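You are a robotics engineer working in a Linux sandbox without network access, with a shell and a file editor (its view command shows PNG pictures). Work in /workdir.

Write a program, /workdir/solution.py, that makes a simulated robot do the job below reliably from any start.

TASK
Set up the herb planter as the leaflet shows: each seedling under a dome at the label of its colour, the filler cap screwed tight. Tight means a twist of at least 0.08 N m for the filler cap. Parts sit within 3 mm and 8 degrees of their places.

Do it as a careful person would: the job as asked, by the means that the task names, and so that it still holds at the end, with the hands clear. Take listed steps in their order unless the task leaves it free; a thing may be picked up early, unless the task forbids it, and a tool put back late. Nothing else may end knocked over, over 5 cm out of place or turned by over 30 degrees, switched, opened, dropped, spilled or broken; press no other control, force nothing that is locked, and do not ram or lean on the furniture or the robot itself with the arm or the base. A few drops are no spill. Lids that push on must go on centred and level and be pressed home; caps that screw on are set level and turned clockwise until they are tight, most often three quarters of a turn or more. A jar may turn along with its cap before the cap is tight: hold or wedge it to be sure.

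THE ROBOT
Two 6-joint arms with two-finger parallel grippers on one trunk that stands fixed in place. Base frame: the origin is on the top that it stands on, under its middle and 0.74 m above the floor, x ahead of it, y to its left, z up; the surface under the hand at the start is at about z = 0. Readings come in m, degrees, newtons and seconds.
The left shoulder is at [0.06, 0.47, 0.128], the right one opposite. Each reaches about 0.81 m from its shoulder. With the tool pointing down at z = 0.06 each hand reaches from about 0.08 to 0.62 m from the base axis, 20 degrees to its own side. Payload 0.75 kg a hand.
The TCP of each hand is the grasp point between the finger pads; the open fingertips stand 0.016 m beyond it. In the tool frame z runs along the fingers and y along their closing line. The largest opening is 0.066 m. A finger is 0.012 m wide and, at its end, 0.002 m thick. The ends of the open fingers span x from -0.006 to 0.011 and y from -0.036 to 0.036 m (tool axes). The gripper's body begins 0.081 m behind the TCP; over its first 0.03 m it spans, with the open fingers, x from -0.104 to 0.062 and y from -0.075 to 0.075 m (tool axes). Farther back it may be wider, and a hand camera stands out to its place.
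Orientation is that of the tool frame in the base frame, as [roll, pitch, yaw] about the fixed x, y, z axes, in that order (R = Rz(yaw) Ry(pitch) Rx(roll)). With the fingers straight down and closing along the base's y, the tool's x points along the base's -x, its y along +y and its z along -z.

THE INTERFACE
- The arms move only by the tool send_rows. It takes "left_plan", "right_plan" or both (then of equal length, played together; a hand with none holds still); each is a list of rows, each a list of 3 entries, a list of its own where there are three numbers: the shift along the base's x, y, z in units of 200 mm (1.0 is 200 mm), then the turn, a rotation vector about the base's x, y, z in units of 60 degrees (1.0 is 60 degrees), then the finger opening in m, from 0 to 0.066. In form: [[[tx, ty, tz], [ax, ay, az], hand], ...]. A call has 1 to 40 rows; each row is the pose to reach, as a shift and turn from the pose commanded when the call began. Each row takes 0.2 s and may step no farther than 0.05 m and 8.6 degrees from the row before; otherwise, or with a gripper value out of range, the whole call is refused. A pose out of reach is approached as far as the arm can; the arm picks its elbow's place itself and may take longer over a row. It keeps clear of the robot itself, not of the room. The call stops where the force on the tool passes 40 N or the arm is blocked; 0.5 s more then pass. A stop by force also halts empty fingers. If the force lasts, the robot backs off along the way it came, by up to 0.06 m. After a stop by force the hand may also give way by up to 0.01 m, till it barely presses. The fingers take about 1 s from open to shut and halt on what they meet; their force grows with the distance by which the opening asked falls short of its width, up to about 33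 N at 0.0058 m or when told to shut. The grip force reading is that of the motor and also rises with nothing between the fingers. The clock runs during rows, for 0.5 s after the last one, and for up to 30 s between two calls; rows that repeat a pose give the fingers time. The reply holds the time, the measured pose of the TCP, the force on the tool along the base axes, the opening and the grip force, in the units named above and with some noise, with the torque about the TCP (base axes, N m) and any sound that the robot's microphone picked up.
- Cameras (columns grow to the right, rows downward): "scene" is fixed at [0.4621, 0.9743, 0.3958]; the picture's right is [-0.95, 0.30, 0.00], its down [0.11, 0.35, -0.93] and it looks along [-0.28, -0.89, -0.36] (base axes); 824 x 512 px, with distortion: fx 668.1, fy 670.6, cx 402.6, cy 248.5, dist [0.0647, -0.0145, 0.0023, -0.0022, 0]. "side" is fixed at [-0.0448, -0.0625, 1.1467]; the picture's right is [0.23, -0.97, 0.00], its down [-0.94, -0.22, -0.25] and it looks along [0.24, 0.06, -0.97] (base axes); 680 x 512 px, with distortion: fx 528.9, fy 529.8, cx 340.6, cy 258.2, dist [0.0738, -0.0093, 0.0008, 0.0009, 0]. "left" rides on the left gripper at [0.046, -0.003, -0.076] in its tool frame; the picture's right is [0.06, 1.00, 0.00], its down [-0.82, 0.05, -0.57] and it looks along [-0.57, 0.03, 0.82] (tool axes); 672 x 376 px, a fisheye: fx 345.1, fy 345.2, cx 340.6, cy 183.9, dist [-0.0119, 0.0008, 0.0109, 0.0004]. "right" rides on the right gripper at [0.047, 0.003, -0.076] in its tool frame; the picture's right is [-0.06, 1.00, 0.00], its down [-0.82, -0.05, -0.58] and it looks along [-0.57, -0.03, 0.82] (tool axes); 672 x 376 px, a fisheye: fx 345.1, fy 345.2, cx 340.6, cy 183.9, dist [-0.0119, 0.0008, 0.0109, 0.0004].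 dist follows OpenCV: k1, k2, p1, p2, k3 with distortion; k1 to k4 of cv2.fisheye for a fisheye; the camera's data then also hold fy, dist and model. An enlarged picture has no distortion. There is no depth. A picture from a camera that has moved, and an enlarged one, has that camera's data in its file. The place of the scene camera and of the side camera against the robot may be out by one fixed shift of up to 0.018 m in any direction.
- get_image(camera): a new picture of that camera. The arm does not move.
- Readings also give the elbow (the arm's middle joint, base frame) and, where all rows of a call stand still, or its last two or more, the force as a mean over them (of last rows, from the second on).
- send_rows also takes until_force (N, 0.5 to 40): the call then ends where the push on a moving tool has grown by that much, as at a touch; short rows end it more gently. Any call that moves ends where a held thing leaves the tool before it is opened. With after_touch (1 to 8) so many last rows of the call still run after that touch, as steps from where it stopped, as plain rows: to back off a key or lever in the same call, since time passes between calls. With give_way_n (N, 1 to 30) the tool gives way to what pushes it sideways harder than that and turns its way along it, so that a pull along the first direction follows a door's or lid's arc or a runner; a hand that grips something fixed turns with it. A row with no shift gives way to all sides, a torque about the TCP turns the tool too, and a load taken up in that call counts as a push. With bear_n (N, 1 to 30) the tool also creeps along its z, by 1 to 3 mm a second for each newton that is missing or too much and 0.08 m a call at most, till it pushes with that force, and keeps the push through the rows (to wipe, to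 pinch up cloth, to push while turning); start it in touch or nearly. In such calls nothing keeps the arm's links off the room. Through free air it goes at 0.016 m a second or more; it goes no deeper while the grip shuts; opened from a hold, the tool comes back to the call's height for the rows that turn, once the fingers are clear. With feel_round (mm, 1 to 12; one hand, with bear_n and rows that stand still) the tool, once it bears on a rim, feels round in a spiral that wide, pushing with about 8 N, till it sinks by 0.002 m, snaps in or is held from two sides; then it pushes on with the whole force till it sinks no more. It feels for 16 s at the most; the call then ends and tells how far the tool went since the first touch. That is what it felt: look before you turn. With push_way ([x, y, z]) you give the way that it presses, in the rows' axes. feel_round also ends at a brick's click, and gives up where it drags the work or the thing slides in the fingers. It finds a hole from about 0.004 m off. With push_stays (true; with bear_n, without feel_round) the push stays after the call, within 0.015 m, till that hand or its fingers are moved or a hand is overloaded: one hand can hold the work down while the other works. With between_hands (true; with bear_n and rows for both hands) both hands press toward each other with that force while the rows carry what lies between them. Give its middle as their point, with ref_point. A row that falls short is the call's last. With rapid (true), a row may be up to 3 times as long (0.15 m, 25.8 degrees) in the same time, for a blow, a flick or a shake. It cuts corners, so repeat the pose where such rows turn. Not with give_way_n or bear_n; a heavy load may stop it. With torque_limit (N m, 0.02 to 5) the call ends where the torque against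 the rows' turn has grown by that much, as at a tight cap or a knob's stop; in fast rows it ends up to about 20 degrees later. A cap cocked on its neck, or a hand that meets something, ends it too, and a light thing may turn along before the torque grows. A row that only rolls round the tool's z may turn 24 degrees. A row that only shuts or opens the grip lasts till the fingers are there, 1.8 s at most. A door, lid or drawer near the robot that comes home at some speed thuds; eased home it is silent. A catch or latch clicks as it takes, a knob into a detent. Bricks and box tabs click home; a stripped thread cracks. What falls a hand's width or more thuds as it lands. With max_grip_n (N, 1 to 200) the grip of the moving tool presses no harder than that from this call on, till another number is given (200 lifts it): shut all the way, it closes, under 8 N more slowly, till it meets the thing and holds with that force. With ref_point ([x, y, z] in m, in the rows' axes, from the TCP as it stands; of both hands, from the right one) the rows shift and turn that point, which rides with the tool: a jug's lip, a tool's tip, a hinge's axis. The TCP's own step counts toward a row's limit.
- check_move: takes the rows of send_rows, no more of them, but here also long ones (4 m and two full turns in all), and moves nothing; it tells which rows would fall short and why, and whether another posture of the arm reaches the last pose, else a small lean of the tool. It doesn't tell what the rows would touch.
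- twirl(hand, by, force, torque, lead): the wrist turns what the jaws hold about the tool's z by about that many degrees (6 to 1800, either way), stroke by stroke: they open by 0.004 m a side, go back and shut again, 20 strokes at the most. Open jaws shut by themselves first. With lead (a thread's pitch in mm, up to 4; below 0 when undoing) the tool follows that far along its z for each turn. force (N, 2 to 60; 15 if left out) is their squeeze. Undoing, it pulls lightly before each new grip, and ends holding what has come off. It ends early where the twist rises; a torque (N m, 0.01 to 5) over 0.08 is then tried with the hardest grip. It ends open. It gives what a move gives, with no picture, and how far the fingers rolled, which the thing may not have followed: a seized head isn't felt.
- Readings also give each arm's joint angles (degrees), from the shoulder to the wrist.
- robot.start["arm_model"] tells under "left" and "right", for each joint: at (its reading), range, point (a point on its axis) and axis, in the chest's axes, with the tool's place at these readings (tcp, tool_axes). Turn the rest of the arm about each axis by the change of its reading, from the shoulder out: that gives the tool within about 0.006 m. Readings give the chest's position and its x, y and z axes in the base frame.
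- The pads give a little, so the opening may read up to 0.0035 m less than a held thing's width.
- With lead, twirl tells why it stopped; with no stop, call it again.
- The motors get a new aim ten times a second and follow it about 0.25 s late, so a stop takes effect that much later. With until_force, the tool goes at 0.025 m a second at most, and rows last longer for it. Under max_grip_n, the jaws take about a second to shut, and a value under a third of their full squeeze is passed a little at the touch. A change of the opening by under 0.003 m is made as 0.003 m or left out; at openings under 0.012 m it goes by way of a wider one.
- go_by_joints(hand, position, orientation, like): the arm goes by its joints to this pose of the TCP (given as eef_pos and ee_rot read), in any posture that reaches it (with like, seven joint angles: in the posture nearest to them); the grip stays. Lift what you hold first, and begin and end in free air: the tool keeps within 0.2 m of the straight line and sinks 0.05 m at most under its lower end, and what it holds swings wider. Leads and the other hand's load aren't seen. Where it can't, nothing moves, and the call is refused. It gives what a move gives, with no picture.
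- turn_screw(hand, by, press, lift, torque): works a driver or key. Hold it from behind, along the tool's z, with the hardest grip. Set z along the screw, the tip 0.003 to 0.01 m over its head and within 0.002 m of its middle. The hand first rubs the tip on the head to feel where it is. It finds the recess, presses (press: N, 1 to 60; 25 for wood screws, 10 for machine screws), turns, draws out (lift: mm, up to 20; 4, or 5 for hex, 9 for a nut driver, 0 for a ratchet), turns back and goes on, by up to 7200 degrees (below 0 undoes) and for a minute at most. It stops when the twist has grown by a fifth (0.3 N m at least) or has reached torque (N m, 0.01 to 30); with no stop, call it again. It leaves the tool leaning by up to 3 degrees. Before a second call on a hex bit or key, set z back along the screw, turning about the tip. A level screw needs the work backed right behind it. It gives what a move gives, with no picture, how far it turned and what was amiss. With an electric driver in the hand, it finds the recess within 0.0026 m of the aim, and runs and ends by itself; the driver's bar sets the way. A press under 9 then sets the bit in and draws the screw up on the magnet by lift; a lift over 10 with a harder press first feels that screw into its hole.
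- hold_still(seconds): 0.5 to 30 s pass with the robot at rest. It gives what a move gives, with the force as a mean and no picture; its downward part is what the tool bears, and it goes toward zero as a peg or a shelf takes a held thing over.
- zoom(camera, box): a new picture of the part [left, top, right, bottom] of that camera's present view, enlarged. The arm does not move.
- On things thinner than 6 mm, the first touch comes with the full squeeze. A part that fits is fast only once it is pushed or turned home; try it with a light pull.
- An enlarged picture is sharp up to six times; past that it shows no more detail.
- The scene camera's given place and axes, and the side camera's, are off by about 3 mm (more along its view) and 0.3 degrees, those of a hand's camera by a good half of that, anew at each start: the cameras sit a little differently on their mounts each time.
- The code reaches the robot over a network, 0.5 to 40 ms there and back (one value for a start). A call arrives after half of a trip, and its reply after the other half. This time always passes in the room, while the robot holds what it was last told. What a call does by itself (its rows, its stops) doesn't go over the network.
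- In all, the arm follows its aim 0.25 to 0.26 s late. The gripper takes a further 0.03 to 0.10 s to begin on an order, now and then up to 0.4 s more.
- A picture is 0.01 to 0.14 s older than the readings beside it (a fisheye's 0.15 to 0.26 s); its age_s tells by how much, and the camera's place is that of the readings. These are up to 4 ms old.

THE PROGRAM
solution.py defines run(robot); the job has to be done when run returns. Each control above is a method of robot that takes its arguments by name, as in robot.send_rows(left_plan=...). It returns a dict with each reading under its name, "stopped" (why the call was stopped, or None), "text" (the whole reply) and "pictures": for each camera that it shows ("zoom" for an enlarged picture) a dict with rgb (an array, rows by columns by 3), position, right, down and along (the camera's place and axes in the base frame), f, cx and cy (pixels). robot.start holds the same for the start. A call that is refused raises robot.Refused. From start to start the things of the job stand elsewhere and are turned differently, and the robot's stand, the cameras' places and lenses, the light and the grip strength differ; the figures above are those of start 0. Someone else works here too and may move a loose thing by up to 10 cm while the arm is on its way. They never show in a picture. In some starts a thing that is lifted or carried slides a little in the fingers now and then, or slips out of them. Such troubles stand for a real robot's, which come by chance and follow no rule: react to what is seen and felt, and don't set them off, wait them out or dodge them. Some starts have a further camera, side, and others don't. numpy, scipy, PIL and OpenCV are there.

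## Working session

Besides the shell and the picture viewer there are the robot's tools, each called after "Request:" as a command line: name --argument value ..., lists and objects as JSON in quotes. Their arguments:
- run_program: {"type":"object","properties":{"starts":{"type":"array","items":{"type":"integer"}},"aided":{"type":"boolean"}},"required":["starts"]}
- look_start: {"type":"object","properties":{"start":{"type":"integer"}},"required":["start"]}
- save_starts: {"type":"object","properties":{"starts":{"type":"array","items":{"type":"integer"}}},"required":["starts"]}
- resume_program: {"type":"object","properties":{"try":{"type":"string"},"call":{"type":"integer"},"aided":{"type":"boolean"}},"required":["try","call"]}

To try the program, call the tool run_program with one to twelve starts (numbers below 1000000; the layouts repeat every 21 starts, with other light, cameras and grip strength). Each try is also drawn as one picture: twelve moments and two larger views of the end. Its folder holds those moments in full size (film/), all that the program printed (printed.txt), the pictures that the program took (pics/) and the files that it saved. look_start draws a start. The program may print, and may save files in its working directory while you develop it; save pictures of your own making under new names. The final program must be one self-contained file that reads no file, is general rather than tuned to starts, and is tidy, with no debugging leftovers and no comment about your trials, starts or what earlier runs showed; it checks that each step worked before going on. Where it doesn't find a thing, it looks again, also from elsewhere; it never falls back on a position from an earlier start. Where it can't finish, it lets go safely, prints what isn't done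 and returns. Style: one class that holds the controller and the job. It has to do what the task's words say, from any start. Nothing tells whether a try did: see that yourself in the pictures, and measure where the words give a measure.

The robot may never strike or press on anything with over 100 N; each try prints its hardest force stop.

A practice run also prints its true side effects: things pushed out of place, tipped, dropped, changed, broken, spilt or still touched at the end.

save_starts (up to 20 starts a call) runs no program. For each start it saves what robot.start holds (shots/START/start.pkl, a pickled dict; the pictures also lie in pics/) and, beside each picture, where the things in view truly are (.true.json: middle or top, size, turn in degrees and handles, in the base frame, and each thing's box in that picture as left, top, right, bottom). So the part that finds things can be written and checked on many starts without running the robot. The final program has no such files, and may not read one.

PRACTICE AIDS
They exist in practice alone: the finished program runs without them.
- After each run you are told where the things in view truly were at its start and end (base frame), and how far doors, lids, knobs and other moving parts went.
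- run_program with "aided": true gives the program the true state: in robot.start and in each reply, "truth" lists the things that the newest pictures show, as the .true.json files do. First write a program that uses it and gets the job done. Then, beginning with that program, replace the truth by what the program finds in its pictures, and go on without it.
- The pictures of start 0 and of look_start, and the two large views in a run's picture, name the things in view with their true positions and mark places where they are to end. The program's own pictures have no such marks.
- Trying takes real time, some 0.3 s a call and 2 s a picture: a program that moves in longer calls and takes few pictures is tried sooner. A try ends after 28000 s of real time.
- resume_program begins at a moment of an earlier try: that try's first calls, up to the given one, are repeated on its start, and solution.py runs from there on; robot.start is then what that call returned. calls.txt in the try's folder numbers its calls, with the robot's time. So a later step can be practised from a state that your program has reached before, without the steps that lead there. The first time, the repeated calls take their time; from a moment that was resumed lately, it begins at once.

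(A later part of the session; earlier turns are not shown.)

```bash
cd /workdir && sed -n 1,360p src/g_job.py
```

```text
    # -------------------------------------------------------------- finding things

    def review(self, view, apart=()):
        """Corrects the places of the standing things in a view; tells for each whether it is seen."""
        eye, seen = self.eye(view)[:3, 3], {}
        for name in self.things():
            node, T = self.nodes[name], self.place(name)
            if name in ("leaflet", *apart) or node["parent"] in HANDS or np.linalg.norm(T[:3, 3] - eye) > 0.5:
                continue
            if self.in_sight(view, [(node["shape"], T)]):
                seen[name] = self.track(view, name)
        return seen

    def best_fit(self, view, kind, poses, leeway, shown=0.55):
        """Of the fits of a thing near each of these poses, the best that is good enough, in a list. That share of its
        outline must be in view."""
        others = self.in_sight(view, self.standing() + self.robot_shapes(view))
        fits = [fit(view, self.shapes[kind], inv(self.eye(view)) @ T, leeway, others) for T in poses]
        fits = [found for found in fits if found and found["share"] > CUES[kind][3] + 0.05 and found["shown"] > shown
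                and found["pinned"] > 0.06 * found["length"]]
        return sorted(fits, key=lambda found: found["share"] * found["length"])[-1:]

    def candidates(self, view, kind, level, fall=None):
        """Fits of a thing that stands at this level, or that has fallen there and is tipped by about fall degrees;
        the best one for each patch of its colour in a view."""
        model, eye = self.shapes[kind], self.eye(view)
        colour, height, width = GLASS_CUE if kind == "dome" and fall and fall > 90 else CUES[kind][:3]
        alike = [(other, T) for other, T in self.standing(["tank", "deck"] if level else [])
                 if other is SHAPES["leaflet"] or colour in other["colours"] or colour == "glass"]
        H = self.relation("table", view["hand"] + " camera")[1][3:]
        skew_view = np.sqrt(np.trace(H @ self.cov @ H.T) / 3) / DEG + 0.3
        leeway = spread((6, 6, 2 + 4 * skew_view), (skew_view, skew_view, 4 if kind in SYMMETRY else 0.01))
        if fall is not None:
            leeway = centred(spread(8, 10), model["middle"], np.eye(3))
        rests = frame(UP * level) @ resting(kind, fall, 15 if fall else 10)
        patches = carried(rests, np.array([[*model["middle"][:2], height * MM]]))[:, 0]
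        known = self.in_sight(view, alike + self.robot_shapes(view))
        for spot in cue_spots(view, eye, colour, width, patches[0, 2], known):
            poses = [moved(T, spot - patch) for T, patch in zip(rests, patches)]
            ranked = sweep(view, eye, model, poses, model["radius"] * 0.9 if width >= 20 else 0.03)
            likely = [T for score, T in ranked[:4 if len(poses) > 20 else 2] if score > 0.25]
            yield from self.best_fit(view, kind, likely, leeway)

    def proven(self, kind, found):
        """Whether a fit shows enough of a thing; the longer that has been sought, the less is asked."""
        return bool(found) and found["share"] > PROOF.get(kind, 0) - 0.02 * self.searches.get(kind, 0)

    def search(self, view, name):
        """Looks in a view for a thing on the table, or for the planter by its deck."""
        kind = name.split()[0]
        by_deck = name == "tank" and "deck" in self.done
        sign, offset = ("deck", self.nodes["deck"]["pose"]) if by_deck else (kind, np.eye(4))
        for found in self.candidates(view, sign, offset[2, 3]):
            T = self.eye(view) @ found["pose"] @ inv(offset)
            level = frame([*T[:2, 3], 0.002 if kind in HERBS else 0], yaw=heading(T))
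            inner = apply(level, SHAPES[kind]["middle"] + (SHAPES[kind]["corners"] - SHAPES[kind]["middle"]) * 0.6)
            taken = self.standing([*self.missing(), *(["tray"] if kind in HERBS else HERBS if kind == "tray" else [])])
            no_room = clearance(inner, taken + self.fixtures) < 0
            if no_room or other_herb(view, found["pose"], kind) or not self.proven(sign, found):
                continue
            turn = heading(self.place(name)) - heading(T) if name in self.nodes else 0
            alike = frame(yaw=turn - wrap(turn, 2 * np.pi / SYMMETRY.get(kind, 24)))
            level, T = level @ alike, T @ alike
            self.add(name, "table", level, spread((80, 80, 2.5 if kind in HERBS else 0.2),
                                                  (0.15, 0.15, 20 if kind in SYMMETRY else 0.01)), kind)
            self.constrain(view["hand"] + " camera", name, np.eye(6), motion(level, T), [4 * MM] * 3 + [2 * DEG] * 3)
            self.track(view, sign if by_deck else name)
            return

    def search_fallen(self, view, name):
        """Looks in a view for a part that may lie anyhow, and makes sure of it from more sides."""
        node, kind, eye = self.nodes[name], name.split()[0], self.eye(view)
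        middle, last, ends = SHAPES[kind]["middle"], (node["parent"], node["pose"]), node.get("ends", [])
        leeway, former = centred(spread(8, 10), middle, np.eye(3)), apply(self.place(name), middle)
        barred = [thing for thing in self.standing() if thing[0] is SHAPES[kind] or thing[0] is SHAPES["leaflet"]]
        usual = [self.place(parent) @ pose for parent, pose in [last, *ends]]
        fits = self.best_fit(view, kind, usual, self.nudge(name), shown=0.25)
        fits += [found for level in (0, DECK_TOP) for fall in (0, *FALLS.get(kind, ()))
                 for found in self.candidates(view, kind, level, fall)]

        def promise(found):
            point, skin = apply(eye @ found["pose"], middle), apply(eye @ found["pose"], SHAPES[kind]["points"])
            astray = headroom(skin, self.standing(["leaflet"])) > 0.015 or not on_table(point)
            if astray or clearance(point[None], barred) < 0.01 or other_herb(view, found["pose"], kind):
                return 0
            refuted = sum(np.linalg.norm(point - other) < 0.025 for other in self.refuted)
            return found["share"] ** 3 * found["length"] * np.exp(-np.linalg.norm(point - former) / 0.3 - refuted / 2)

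        if not any(map(promise, fits)):
            return
        self.add(name, "table", eye @ max(fits, key=promise)["pose"], 2 * leeway, kind)
        self.track(view, name)
        if not self.attempt(self.verify, view["hand"], name):
            self.refuted.append(apply(self.place(name), middle))
            self.add(name, *last, leeway, kind)
            raise self.lose(name)
        for parent, pose in ends:
            if np.linalg.norm(motion(self.place(parent) @ pose, self.place(name))[:3]) < 6 * MM:
                return self.attach(name, parent)
        self.lay_to_rest(name)

    def lay_to_rest(self, name):
        """A part that is all but in a pose of rest on the table is taken to be in that pose."""
        node, level = self.nodes[name], self.place(name)[2]
        rests = np.vstack([resting(node["kind"], fall, 360) for fall in (0, *FALLS.get(node["kind"], ())[1:])])
        up, levels = level[:3], (rests[:, None] @ node["how"]["turns"])[..., 2, :].reshape(-1, 4)
        change = levels[(levels[:, :3] @ up).argmax()] - level
        if np.linalg.norm(change[:3]) < 13 * DEG and abs(change @ np.r_[node["shape"]["middle"], 1]) < 6 * MM:
            rows = np.block([[np.zeros((3, 3)), skew(up)], [up, np.zeros(3)]])
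            self.constrain("table", name, rows, change, [0.3 * DEG] * 3 + [0.3 * MM])

    def verify(self, hand, name):
        """Whether a part shows well where it is thought to be from two sides, before it fails to from two."""
        model, T, seen = self.nodes[name]["shape"], self.place(name), []
        for bearing in np.arctan2(T[1, 2], T[0, 2]) + np.array([45, 135, 90, 0]) * DEG:
            point = apply(self.place(name), model["middle"])
            self.review(self.inspect(hand, self.in_the_open(point, name), 0.26, 35 * DEG, bearing, [name]), [name])
            view = self.look(hand, point, 3 * model["radius"])
            found = self.track(view, name, self.nudge(name)) and self.measure(view, name)
            seen.append(found and (found["share"] > PROOF.get(name, 0) or None))
            if 2 in (seen.count(True), seen.count(False)):
                break
        return seen.count(True) == 2

    def in_the_open(self, point, name):
        """A point of a thing, raised till no other thing is round or over it."""
        column = point + np.outer(np.arange(15), UP * 0.01)
        covered = np.flatnonzero(clearance(column[:-1, None], self.standing([name])) < 0.01)
        return column[covered.max(initial=-1) + 1]

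    def find_leaflet(self, view):
        """The leaflet stands behind the deck; its place matters only for keeping clear of it."""
        eye, model = self.eye(view), SHAPES["leaflet"]
        poses = [frame([0.55, 0, 0], yaw=yaw * DEG) for yaw in range(-102, -77, 3)]
        others = self.in_sight(view, self.standing(["leaflet"]) + self.robot_shapes(view))
        found = fit(view, model, inv(eye) @ sweep(view, eye, model, poses, 0.18)[0][1],
                    spread((10, 8, 1), (0.5, 0.5, 2)), others)
        if found and found["length"] > max(self.nodes["leaflet"]["length"], 60) and found["share"] > CUES["leaflet"][3]:
            T = eye @ found["pose"]
            self.nodes["leaflet"].update(pose=frame([*T[:2, 3], 0], yaw=heading(T)), length=found["length"])

    def find_sleeve(self, bearing):
        """Makes sure of both ends of the tank, and turns its frame so that its sleeve is under the deck's small hole.
        The sleeve is in the corner where the shading breaks all round a ring."""
        contrasts = []
        for side in (1, -1):
            home = seat(np.multiply(STEM_HOLE, side), 0)
            top = apply(self.place("tank") @ home, UP * 0.034)
            view = self.inspect(self.nearer_hand(top), top, 0.24, slant=15 * DEG, bearing=bearing)
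            self.review(view)
            if not self.proven("tank", self.measure(view, "tank")):
                raise self.lose("tank")
            rings = SHAPES["sleeve"]["edges"]["P"] * np.array([[[k, k, 1]] for k in np.arange(0.7, 1.55, 0.12)])
            pixels = project(view["lens"], apply(inv(self.eye(view)) @ self.place("tank") @ home, rings))
            shade = np.log(sample(view["rgb"], pixels).sum(-1) + 9)
            contrasts.append(np.percentile(np.abs(np.diff(shade, 2, axis=0)).max(0), 25))
        if max(contrasts) > max(2 * min(contrasts), 0.12):
            self.turn_frame("tank", np.pi * np.argmax(contrasts))
            self.add("sleeve", "tank", seat(STEM_HOLE, 0), spread((0.2, 0.2, 0.05), 0.01), "sleeve")

    def find_post(self, bearing):
        """The post stands in the middle of its stand, one way or the other."""
        top, shares = apply(self.place("stand"), UP * 0.15), []
        view = self.inspect(self.nearer_hand(top), top, 0.2, slant=30 * DEG, bearing=bearing)
        self.review(view)
        view = self.look(view["hand"], top, 0.09)
        for yaw in (0, np.pi / 2):
            self.add("post", "stand", frame([0, 0, 4 * MM], yaw=yaw), spread((0.5, 0.5, 0.3), (0.5, 0.5, 2)), "post")
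            found = self.measure(view, "post", spread(0.3, 0.1))
            shares.append(found["share"] if found else np.nan)
        self.nodes["post"].update(pose=frame([0, 0, 4 * MM], yaw=np.argmax(shares) * np.pi / 2), kind=None)
        if np.max(shares) > max(np.min(shares) + 0.15, 0.6):
            self.nodes["post"]["kind"] = "post"
            self.track(view, "post")

    def read_labels(self, view):
        """The labels' colours along the deck; their lettering pales them, so they are told apart by rank."""
        pose = inv(self.eye(view)) @ self.place("deck")
        across = np.stack(np.meshgrid(np.arange(-24, 25, 2), np.arange(-59, -47, 2), 14), -1).reshape(-1, 3)
        pixels = project(view["lens"], apply(pose, (across + np.array([[[x, 0, 0]] for x, _ in HOLES])) * MM))
        colours = np.log(sample(view["rgb"], pixels).mean(1) + 4)
        red, blue = (colours[:, [0, 2]] - colours[:, [1]]).T
        places = [red.argmin(), blue.argmax(), blue.argmin()]
        if sorted(places) == [0, 1, 2] and red.min() < -0.08 and blue.max() > 0.04 and blue.min() < -0.8:
            self.labels = [HERBS[places.index(k)] for k in range(3)]
            self.nodes["deck"]["shape"] = self.shapes["deck"] = deck_shape(self.labels)

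    def missing(self):
        found = [name for name, node in self.nodes.items() if node["kind"] and node.get("length", 1)]
        found += ["labels"] * bool(self.labels)
        return [name for name in ("deck", "labels", "tank", "leaflet", "sleeve", *LOOSE, "post") if name not in found]

    def take_in(self, view, wanted=("deck", "tank", *LOOSE)):
        """Learns all that a view tells about the things that are known and those that are missing. The tank's place
        holds only till a view belies it, as long as both its ends have not been made sure of."""
        if self.review(view).get("tank") is False and "sleeve" not in self.nodes:
            self.lose("tank")
        for name in wanted:
            if name in self.missing() and (name == "deck" or "deck" in self.nodes):
                self.search(view, name)
        if "deck" in self.things() and not self.labels:
            self.read_labels(view)

    def survey(self):
        """Finds every part; the views of the planter, from several sides, also show the arms' errors. Till the
        leaflet is seen, the ground behind the planter is kept clear for it."""
        self.add("leaflet", "table", frame([0.5, 0, 0], yaw=-np.pi / 2), spread(0.01, 0.01), "leaflet")
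        self.nodes["leaflet"]["length"] = 0
        for hand in HANDS:
            self.attempt(self.park, hand)
        for hand in HANDS:
            for x, y, distance, slant, bearing in SURVEY:
                point = (x, y * SIDE[hand], 0.03 if y else 0.01)
                view = self.attempt(self.inspect, hand, point, distance, slant * DEG, bearing * SIDE[hand] * DEG)
                if view and y:
                    self.take_in(view)
                elif view:
                    self.find_tips(view)
                    self.take_in(view, ["deck", "tank"])
                    if x > 0.4 and "deck" in self.things():
                        self.find_leaflet(view)
            self.attempt(self.park, hand)

    def lose(self, name):
        """Notes that a thing, with what rides on it, is not where it was thought to be."""
        if name in self.done and self.loose(name):
            self.done.remove(name)
        self.nodes[name]["kind"] = None
        self.gone.discard(name)
        return RuntimeError(f"the {name} is not where it was")

    def look_again(self, view, name):
        """Tries whether a lost thing shows near its old place after all, by itself or by what rides on it."""
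        self.nodes[name]["kind"] = name.split()[0]
        self.loosen(name, 6 * SHOVE)
        sign = "deck" if name == "tank" and "deck" in self.done else name
        if not (self.track(view, sign) and self.proven(sign, self.measure(view, sign))):
            self.lose(name)

    def look_for(self, name, tries):
        """One look for a missing thing: from some side where it was last, or at some part of the table."""
        bearing, known = tries * 50 * DEG, "deck" if name == "labels" else name
        handled = "ends" in self.nodes.get(name, {})
        bearer = None if handled else dict(labels="deck", sleeve="tank", post="stand").get(name)
        if bearer in self.missing():
            return
        if bearer and tries % 4 == 3:
            raise self.lose(bearer)
        if name == "leaflet":
            point = (0.43, 0.06 * np.sin(2 * tries + 1), 0.01)
            return self.find_leaflet(self.inspect(self.nearer_hand(point), point, 0.4, 25 * DEG, np.sin(bearing) / 2))
        if name == "sleeve" and name not in self.nodes:
            return self.find_sleeve(bearing)
        if name == "post" and not handled:
            return self.find_post(bearing)
        near = known in self.nodes and tries < 6
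        point = apply(self.place(known), SHAPES[known.split()[0]]["middle"]) if near else GRID[tries % len(GRID)]
        point = self.in_the_open(point, known)
        view = self.inspect(self.nearer_hand(point), point, 0.28 + 0.08 * (tries % 2), bearing=bearing, about=[known])
        if near and name in self.nodes and not handled:
            self.look_again(view, name)
        if name in self.missing() and name in self.nodes and name.split()[0] in HANDLING and (handled or tries > 2):
            self.search_fallen(view, name)
        if name in self.missing():
            self.take_in(view)

    def find_missing(self, needed):
        """Looks for all that is missing, each thing for a while; it cannot go on without those that are needed."""
        for name in list(self.gone):
            self.lose(name)
        self.searches = {name: count for name, count in self.searches.items() if name in self.missing()}
        while wanted := [name for name in self.missing() if self.searches.get(name, 0) < len(GRID) + 6]:
            self.floor, tries = SAFE_HEIGHT, self.searches.get(wanted[0], 0)
            self.searches[wanted[0]] = tries + 1
            self.attempt(self.look_for, wanted[0], tries)
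        self.floor = 0.0
        for name in {"deck", "labels", "tank", *needed} & set(self.missing()):
            raise RuntimeError(f"the {name} cannot be found")

    def confirm_site(self, view, seat_name, apart=()):
        """Whether the planter, with this seat on it, still stands where it did; None if the view does not tell."""
        for leeway, play in ((SHOVE / 400, 0), (SHOVE / 10, 3), (SHOVE, 6)):
            self.loosen("tank", leeway)
            self.loosen(view["hand"], np.diag(np.r_[np.zeros(12), play * JOINT_ERROR[12:]] ** 2))
            seen = [result for name, result in self.review(view, apart).items() if name in ("tank", "deck", seat_name)]
            if True in seen or False not in seen:
                return True in seen or None
        return False

    def confirm(self, view, name):
        """Makes sure of a part's place in a close view, and first of the planter's if it is on that."""
        on_planter = self.root(name) == "tank"
        if on_planter and self.confirm_site(view, self.nodes[name]["parent"], [name]) is False:
            raise self.lose("tank")
        if not self.track(view, name, self.nudge(name)):
            if self.root(name) == "stand":
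                self.lose("stand")
            raise self.lose(name)
        if not on_planter:
            self.review(view, [name])

    # -------------------------------------------------------------- handling

    def above(self, name, tool, height):
        """The tool's frame, lifted till the fingertips are that far over a part's top."""
        top = apply(self.place(name), self.nodes[name]["shape"]["corners"])[:, 2].max()
        return moved(tool, UP * (top + height - apply(tool, FINGERTIP)[2]))

    def well_above(self, name, tool, opening):
        """The tool's frame, lifted off a part till the fingers can go between this opening and their widest."""
        tools = np.array([self.above(name, tool, height) for height in np.arange(0.022, 0.12, 0.008)])
        swept = np.vstack([hand_points(width) for width in np.linspace(opening, WIDE_OPEN, 4)])
        return tools[np.minimum(clearance(carried(tools, swept), self.bulk(name)), 4 * MM).argmax()]

    def close_on(self, hand, name, grip):
        """Comes down on a part and takes this grip on it."""
        arm, hold, planned = self.arms[hand], grip["hold"], self.place(name)
        self.make_way(hand)
        arm["opening"] = WIDE_OPEN
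        self.travel(hand, self.posture(hand, self.well_above(name, planned @ hold, grip["opening"])))
        self.confirm(self.look(hand), name)
        if np.linalg.norm(motion(planned, self.place(name))[:3]) > 0.012:
            raise RuntimeError(f"the {name} was moved")
        self.grip(hand, grip["opening"])
        self.settle(hand, self.above(name, self.place(name) @ hold, 0.005), 3 * MM, 3 * MM, FINGERTIP)
        self.confirm(self.look(hand), name)
        missing = self.settle(hand, self.place(name) @ hold, 1.2 * MM, 0.9 * MM, FINGERTIP, free=False)
        if np.linalg.norm(missing) > 3 * MM:
            raise RuntimeError(f"the fingers met something at the {name}")
        self.grip(hand, 0, max_grip_n=self.nodes[name]["how"]["force"])
        if not -0.005 < arm["width"] - grip["width"] < 0.002:
            raise RuntimeError(f"the {name} is not in the grip")

    def pick(self, hand, name, grip):
        """Grips a part and lifts it free."""
        node = self.nodes[name]
        self.close_on(hand, name, grip)
        node.update(grip=grip, ends=[(node["parent"], node["pose"])])
        self.attach(name, hand)
        self.arms[hand]["holds"] = name
        self.loosen(name, spread((0.6, 2, 0.4), (1.5, 1.5, 2 if node["kind"] in SYMMETRY else 0.01)))
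        closing = node["pose"][1, :3]
        rows = [np.r_[closing, np.cross(grip["point"], closing)], np.r_[0, 0, 0, np.cross(UP, closing)]]
        offsets = [-apply(node["pose"], grip["point"])[1], -closing[2]]
        if node["kind"] in SYMMETRY:
            across = np.eye(3)[np.abs(closing[:2]).argmin()]
            rows, offsets = rows + [np.r_[0, 0, 0, np.cross(across, closing)]], offsets + [-closing @ across]
        self.constrain(hand, name, rows, offsets, [0.4 * MM, 1 * DEG, 0.7 * DEG][:len(rows)])
        self.steer(hand, moved(self.place(hand), UP * node["how"]["rise"]))

    def line_up(self, view, name, parent):
        """Corrects a held part's place in the fingers and that of its seat: True if both are seen, False if the
        seat is not where it should show, and else None."""
        if parent == "table":
            self.review(view)
        site = parent == "table" or self.confirm_site(view, parent)
        held = self.track(view, name, self.slip(name))
        return site and (held or None)
```

```bash
cd /workdir && sed -n 360,701p src/g_job.py
```

```text
    def watch(self, hand, name, parent, bearing=None):
        """Lets the other hand look at a held part and its seat from the side; tells whether both are seen."""
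        below, distance, span = WATCH.get(name, (0, 0.2, 0.11))
        point, about = self.place(name)[:3, 3] - UP * below, [parent] + [name] * (name != "hood")
        seen = self.line_up(self.inspect(OTHER[hand], point, distance, 55 * DEG, bearing, about), name, parent)
        if seen is False:
            raise self.lose("tank")
        return self.line_up(self.look(OTHER[hand], point, span), name, parent) or seen

    def set_upright(self, name):
        """Takes in that a part that bears no load stands upright in its seat, however it may have leaned before."""
        node = self.nodes[name]
        self.loosen(name, SWAY)
        lean = motion(node["pose"], frame(node["pose"][:3, 3], yaw=heading(node["pose"])))
        self.constrain(node["parent"], name, np.eye(6)[3:5], lean[3:5], [0.15 * DEG] * 2)

    def tool_for(self, name, parent, pose):
        """The tool's frame that brings the held part to a pose in its parent's axes."""
        return self.place(parent) @ pose @ inv(self.nodes[name]["pose"])

    def hover(self, hand, name, parent, pose, sideways, upward):
        """Holds a part with its foot that near a pose in its parent's axes."""
        self.settle(hand, self.tool_for(name, parent, pose), sideways, upward, self.nodes[name]["pose"][:3, 3])

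    def bring_over(self, hand, name, parent, home, careful):
        """Brings the held part right over its seat, looking with both hands till its place there is sure. The post
        shows little more than its end to the hand that holds it, so the other one always looks."""
        how = self.nodes[name]["how"]
        entry = 0 if parent == "table" else how["entry"]
        self.make_way(hand)
        self.travel(hand, self.posture(hand, self.tool_for(name, parent, moved(home, UP * how["rise"]))))
        self.loosen(name, self.slip(name) / (6 if careful else 30))
        if parent == "post":
            self.set_upright(parent)
        if self.line_up(self.look(hand), name, parent) is False:
            self.watch(hand, name, parent)
            self.make_way(hand)
        self.hover(hand, name, parent, moved(home, UP * (entry + 0.009)), 3 * MM, 3 * MM)
        sure = self.line_up(self.look(hand), name, parent) and not careful and name != "post"
        for looks in range(3 if parent != "table" else int(name == "post")):
            doubt, bearing = self.doubt(parent, name)
            if sure and doubt < how["slack"] * (0.4, 0.55, 0.7)[looks]:
                break
            sure = self.watch(hand, name, parent, bearing + np.pi / 2) or sure
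        if parent != "table" and self.doubt(parent, name)[0] > 1.3 * how["slack"]:
            raise RuntimeError(f"the {name} cannot be lined up with its seat")
        self.hover(hand, name, parent, moved(home, UP * (entry + 0.003)), how["slack"] / 2, 1.5 * MM)

    def wiggle(self, hand, name, parent, pose, size):
        """Presses the held part toward a pose while circling round it and twisting."""
        how, turn = self.nodes[name]["how"], np.linspace(0, 4 * np.pi, 21)
        poses = [pose @ frame(swell * how["slack"] * np.array([np.cos(a), np.sin(a), 0]),
                              yaw=swell * how["twist"] * np.sin(1.5 * a))
                 for a, swell in zip(turn, size * np.sqrt(np.abs(np.sin(turn / 4))))]
        self.follow(hand, self.posture(hand, self.tool_for(name, parent, np.array(poses))), free=False)

    def lower(self, hand, name, parent, home):
        """Lowers the held part step by step, working it about where it hangs back; True if it gets home."""
        entry = 0 if parent == "table" else self.nodes[name]["how"]["entry"]
        for height in np.linspace(entry + 0.003, -0.003, int(entry / 0.009 + 2.6))[1:]:
            self.steer(hand, self.tool_for(name, parent, moved(home, UP * height)), free=False)
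            for size in (0.9, 1.8, 0):
                behind = motion(self.place(parent) @ home, self.place(name))[2] - max(height, -0.001)
                if behind < (0.0038 if height > 0 else 0.0025) or not size or not entry:
                    break
                self.wiggle(hand, name, parent, moved(home, UP * height), size)
            if behind > 0.005:
                return False
        return True

    def lodged(self, name):
        """Whether a held part is all but seated. The post slides home from half way; pulled back from there, it may
        bind and bring the deck along."""
        parent, home = self.nodes[name]["ends"][-1]
        off = motion(self.place(parent) @ home, self.place(name))
        return np.linalg.norm(off[:2]) < 3 * MM and abs(off[2]) < (16 if name == "post" else 7) * MM

    def put(self, hand, name, parent, home, careful=False):
        """Sets the held part down at frame home in its parent's axes."""
        node, how = self.nodes[name], self.nodes[name]["how"]
        cost, turn = self.grip_costs(hand, name, (self.place(parent) @ home)[None], True)
        if not np.isfinite(cost[0, 0]):
            raise RuntimeError(f"the {name} cannot be set down from this grip")
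        self.turn_frame(name, -heading(how["turns"][turn[0, 0]]))
        node["ends"][1:] = [(parent, home)]
        self.bring_over(hand, name, parent, home, careful)
        if not (self.lower(hand, name, parent, home) or name == "post" and self.lodged(name)):
            self.steer(hand, self.tool_for(name, parent, moved(home, UP * how["rise"])), free=False)
            raise RuntimeError(f"the {name} does not go home")
        self.let_go(hand, name, parent, home)

    def let_go(self, hand, name, parent, home):
        """Leaves the held part at frame home in its parent's axes."""
        node = self.nodes[name]
        self.grip(hand, node["grip"]["opening"])
        self.arms[hand]["holds"] = None
        if parent == "table":
            cov = centred(spread((2, 2, 0.2), (0.15, 0.15, 1.5)), (0, 0, 0), home[:3, :3].T)
            self.add(name, parent, home, cov, node["kind"])
        else:
            self.attach(name, parent)
            off, play = motion(node["pose"], home), [0.8 * MM, 0.8 * MM, 2 * MM] + [1 * DEG] * 3
            self.loosen(name, spread((1, 1, max(2, -off[2] / MM)), (2, 2, 1 if node["kind"] in SYMMETRY else 0.01)))
            self.constrain(parent, name, np.eye(6), off, play)
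            self.loosen(self.root(parent), SHOVE / 40)
            if parent == "post":
                self.loosen(parent, SWAY)
        self.withdraw(hand, name)

    def withdraw(self, hand, name):
        """Lifts the open hand off a part and looks how that stands; the post under the hood is judged by that."""
        self.steer(hand, self.well_above(name, self.place(hand), self.arms[hand]["opening"]))
        self.grip(hand, WIDE_OPEN)
        view, top = self.look(hand), apply(self.place(name), UP * self.nodes[name]["shape"]["high"][2])
        self.review(view, [name, "post"])
        if not (self.track(view, name, self.nudge(name))
                or self.track(self.look(hand, top, 0.07), name, self.nudge(name))):
            raise self.lose(name)

    def put_aside(self, hand, margin=0.02):
        """Sets what a hand holds down on a free spot of the table."""
        name = self.arms[hand]["holds"]
        spots = self.free_spots(name, margin)
        cost = self.grip_costs(hand, name, spots, False)[0][:, 0]
        spots = spots[np.argsort(cost + 3 * np.linalg.norm(spots[:, :3, 3] - self.place(name)[:3, 3], axis=1))[:40]]
        cost = self.grip_costs(hand, name, spots, True)[0][:, 0]
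        if not np.isfinite(cost.min()):
            raise RuntimeError(f"no spot to put the {name} down")
        self.put(hand, name, "table", spots[cost.argmin()])

    def clear_round(self, name):
        """Moves the nearest of the parts that stand close by another out of the way."""
        parts = [other for other in self.things() if other != name and self.nodes[other]["how"]
                 and self.nodes[other]["parent"] == "table"]
        room = gaps(apply(self.place(name), self.nodes[name]["shape"]["points"]),
                    [(self.nodes[other]["shape"], self.place(other)) for other in parts])
        for gap, other in sorted(zip(room, parts)):
            if gap < 0.035 and np.isfinite((way := self.plan(other, self.place(other)))["cost"]):
                self.pick(way["hand"], other, way["grip"])
                return self.put_aside(way["hand"], 0.039)

    def dropped(self, hand):
        """Notes that a part has left the fingers; it is sought first where it came from or was to go, if it was
        over one of these, or else on the table below."""
        name, self.arms[hand]["holds"] = self.arms[hand]["holds"], None
        node, T = self.nodes[name], self.place(name)
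        near = [(parent, pose) for parent, pose in node["ends"]
                if np.linalg.norm((self.place(parent) @ pose - T)[:2, 3]) < 0.012]
        parent, pose = (near or [("table", frame([*T[:2, 3], 0], yaw=heading(T)))])[0]
        cov = spread((2, 2, 1), (0.5, 0.5, 2 if node["kind"] in SYMMETRY else 0.01))
        self.add(name, parent, pose, cov, node["kind"])
        self.lose(name)

    def recover(self):
        """Brings both hands into free air after a step went wrong; a part that is all but seated is left there."""
        for hand, arm in self.arms.items():
            if name := arm["holds"]:
                self.grip(hand, 0)
                if arm["width"] < self.nodes[name]["grip"]["width"] - 0.005:
                    self.dropped(hand)
                elif self.lodged(name):
                    self.let_go(hand, name, *self.nodes[name]["ends"][-1])
            if not arm["holds"] and arm["opening"] == 0:
                self.grip(hand, min(arm["width"] + 0.02, WIDE_OPEN))
            if self.room(hand, arm["q"]).min() < 0.012:
                self.steer(hand, moved(self.place(hand), UP * 0.04), free=False)

    def attempt(self, action, *arguments):
        """Does something; if that goes wrong, tells why, gets clear and returns None."""
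        try:
            return action(*arguments)
        except (RuntimeError, ValueError) as trouble:
            self.tell(trouble)
        for arm in self.arms.values():
            arm["mishaps"].append(arm["tool"])
        for _ in range(3):
            try:
                return self.recover()
            except (RuntimeError, ValueError) as trouble:
                self.tell(trouble)

    def tell(self, trouble):
        if str(trouble) != self.trouble:
            print(trouble)
        self.trouble = str(trouble)

    # -------------------------------------------------------------- the job

    def steps(self):
        """Each part with what it goes on and its frame there, in the leaflet's order."""
        yield "float", "tank", seat(STEM_HOLE, 8)
        yield "deck", "tank", seat((0, 0), 64)
        yield "cap", "deck", seat(NECK, 18.5)
        for k in range(3):
            yield f"cup {k + 1}", "deck", seat(HOLES[k], -22)
        for k in range(3):
            yield (self.labels or HERBS)[k], f"cup {k + 1}", seat((0, 0), 4)
        for k in range(3):
            yield f"dome {k + 1}", f"cup {k + 1}", seat((0, 0), 39)
        yield "post", "deck", seat(SOCKET, 15)
        yield "hood", "post", seat((0, 0), 134)

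    def seated(self, name, parent, home):
        if name not in self.things() or self.nodes[name]["parent"] != parent:
            return False
        pose, corners = self.nodes[name]["pose"], self.nodes[name]["shape"]["corners"]
        off, proud = motion(home, pose), (apply(pose, corners) - apply(home, corners))[:, 2].max()
        turn = np.linalg.norm(off[3:]) if name in SYMMETRY else tilt(pose)
        return np.linalg.norm([*off[:2], max(off[2], 0)]) < 2.6 * MM and proud < 2.9 * MM and turn < 5 * DEG

    def install(self, name, parent, home, tries):
        """Takes a part to its seat, or to a spot on the table from where that can be reached."""
        goal = self.place(parent) @ home
        for hand in HANDS:
            held = self.arms[hand]["holds"]
            if held == name and tries % 5 and np.isfinite(self.grip_costs(hand, name, goal[None], True)[0][0, 0]):
                return self.put(hand, name, parent, home, careful=True)
            if held:
                return self.put_aside(hand)
        way = self.plan(name, goal)
        if not np.isfinite(way["cost"]):
            self.clear_round(name)
            self.lose(name)
            self.searches.pop(name, None)
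            raise RuntimeError(f"no way to bring the {name} to its place")
        self.pick(way["hand"], name, way["grip"])
        self.put(way["hand"], name, *((parent, home) if way["spot"] is None else ("table", way["spot"])))

    def plan_stroke(self):
        """The hand, and its frame on the cap, from which it can turn farthest clockwise; with that angle."""
        yaws = -np.arange(72) * 10 * DEG
        holds = joint(2, yaws) @ frame([0, 0, 0.02], tool_axes(0))
        options = []
        for hand in HANDS:
            q = self.posture(hand, self.place("cap") @ holds)
            others = self.standing(["cap", "deck", "tank"]) + self.fixtures
            room = headroom(carried(self.place("cap") @ holds, hand_points(0.05)), others)
            cost = strain(q) + crowding(room, 5 * MM, 20 * MM) + self.shyness(hand, q)
            for first in range(36):
                able = (cost[first:] < 1.5) & (q[first:, 5] >= q[first, 5]) & (yaws[first] - yaws[first:] < 5.5)
                count = np.argmin(able)
                options.append((min(count, 25) - 10 * cost[first], hand, holds[first], (count - 1) * 10 * DEG))
        return max(options, key=lambda option: option[0])[1:]

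    def cap_is_down(self):
        return self.nodes["cap"]["pose"][2, 3] < 15.6 * MM

    def twist(self, hand, angle):
        """Turns the gripped cap by up to that angle. True if it stands the twist twice at one place, or if it is
        down on the deck already and the fingers slide on it."""
        arm, stop = self.arms[hand], -np.inf
        start, width = arm["q"], arm["width"]
        sink = self.posture(hand, moved(self.place(hand), -UP * MM)) - start

        def turn(further, **options):
            """Rolls the hand on by these angles, pressing a little and following the thread."""
            turns = arm["q"][5] - start[5] + np.array(further)[:, None] * DEG
            path = start + sink * (1 + CAP_PITCH * turns / (2 * np.pi)) + turns * np.eye(6)[5]
            return self.follow(hand, path, free=False, **options)["stopped"]

        for _ in range(16):
            turned, sliding = arm["q"][5] - start[5], arm["width"] < width - 2 * MM
            if self.cap_is_down() and (sliding or turned > 120 * DEG):
                return True
            if sliding or angle - turned < 9 * DEG:
                break
            if not turn(np.arange(3, min(52, (angle - turned) / DEG), 3), torque_limit=TIGHT):
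                turn([-1.5])
            elif arm["q"][5] - stop > 8 * DEG:
                stop = arm["q"][5]
            else:
                turn([-1.5])
                turn(np.arange(2, 13, 2), torque_limit=1.6 * TIGHT)
                return True
        return False

    def screw_cap(self):
        """One stroke on the cap; True if it is then tight."""
        hand, hold, angle = self.plan_stroke()
        if angle < 30 * DEG:
            raise RuntimeError("no room to turn the cap")
        grip = dict(HANDLING["cap"]["grips"][0], hold=hold)
        self.close_on(hand, "cap", grip)
        self.loosen("cap", spread((0.5, 0.5, 2), (1, 1, 0.01)))
        self.loosen("tank", SHOVE / 4)
        tight = self.twist(hand, angle)
        self.grip(hand, grip["opening"])
        self.withdraw(hand, "cap")
        return tight and self.cap_is_down()

    def work_on(self, name, parent, home, tries):
        """One try at a step; True once it is done."""
        self.find_missing([name, parent] + ["sleeve"] * (name == "float"))
        if not self.seated(name, parent, home):
            self.install(name, parent, home, tries)
        if not self.seated(name, parent, home):
            return False
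        if name == "cap":
            return self.screw_cap()
        self.constrain(parent, name, np.eye(6)[2:3], motion(self.nodes[name]["pose"], home)[2:3], [0.3 * MM])
        return True

    def finish(self, name, parent, home):
        """Works at one step till it is done, making good what goes wrong; False if it cannot be done."""
        self.refuted.clear()
        self.searches.pop(name, None)
        for arm in self.arms.values():
            arm["mishaps"].clear()
        if any(self.attempt(self.work_on, name, parent, home, tries) for tries in range(14)):
            self.done.append(name)
        return name in self.done

    def remaining(self):
        return [(name, parent, home) for name, parent, home in self.steps() if name not in self.done]

    def look_over(self, hand):
        """Looks at the finished planter; a part that has left its place is to be done again."""
        self.make_way(hand)
        self.review(self.inspect(hand, apply(self.place("deck"), UP * 0.06), 0.34, 45 * DEG, about=self.things()))
        for name in self.gone & set(self.done):
            self.tell(self.lose(name))

    def run(self):
        self.survey()
        for _ in range(2 * len(self.remaining())):
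            if not self.remaining():
                for hand in HANDS:
                    self.attempt(self.look_over, hand)
            if not self.remaining() or not self.finish(*self.remaining()[0]):
                break
        for hand in HANDS * 3:
            if self.arms[hand]["holds"]:
                self.attempt(self.put_aside, hand)
        for hand in HANDS:
            self.attempt(self.make_way, hand)
        left = [name for name, _, _ in self.remaining()]
        print("Not done: " + ", ".join(left) if left else "The planter is set up.")


def run(robot):
    Planter(robot).run()
```

```bash
cd /workdir && cat exp/smoke.py | head -40; python3 exp/smoke.py 2>&1 | tail -5; md5sum solution.py; cp solution.py tmp/final_042.py; tail -3 solution.py
```

```text
exec(open('/workdir/exp/rp.py').read())
import time
P,log=load('012',23); t=time.time()
for n,v in views(P,log,62):
    if v['blur']==1:
        P.find_tips(v); P.take_in(v)
        if n<8 and 'deck' in P.things(): P.find_leaflet(v)
print('missing',P.missing(),'%.0fs'%(time.time()-t))
P,log=load('012',27,250)
P.refuted=[]
for a in P.arms.values(): a['mishaps']=[]
P.nodes['purple']['kind']=None
def stop(*a,**k): raise StopIteration
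P.inspect=stop
for n,v in views(P,log,255):
    if n<251: continue
    P.review(v); t=time.time()
    try: P.search_fallen(v,'purple'); print(n,'none')
    except StopIteration: T=P.place('purple'); print(n,apply(T,SHAPES['purple']['middle'])/MM,tilt(T)/DEG,np.arctan2(T[1,2],T[0,2])/DEG,[ (u['centre'],u['tilt']) for u in P.truth if 'shiso' in u['name']],'%.1fs'%(time.time()-t))
    P.nodes['purple']['kind']=None
missing ['leaflet', 'sleeve', 'post'] 44s
251 [419.85 574.17  19.65] 81.70481095033843 100.25161353905493 [([0.417, 0.578, 0.019], 82)] 6.4s
253 [419.78 573.61  19.54] 81.46900660687561 100.54068623588762 [([0.417, 0.578, 0.019], 82)] 4.0s
255 [420.85 573.6   19.96] 82.76583945857709 99.83739055235034 [([0.417, 0.578, 0.019], 82)] 6.3s
01b4b0886a02bb9bbd3317a263c3357e  solution.py

def run(robot):
    Planter(robot).run()
```

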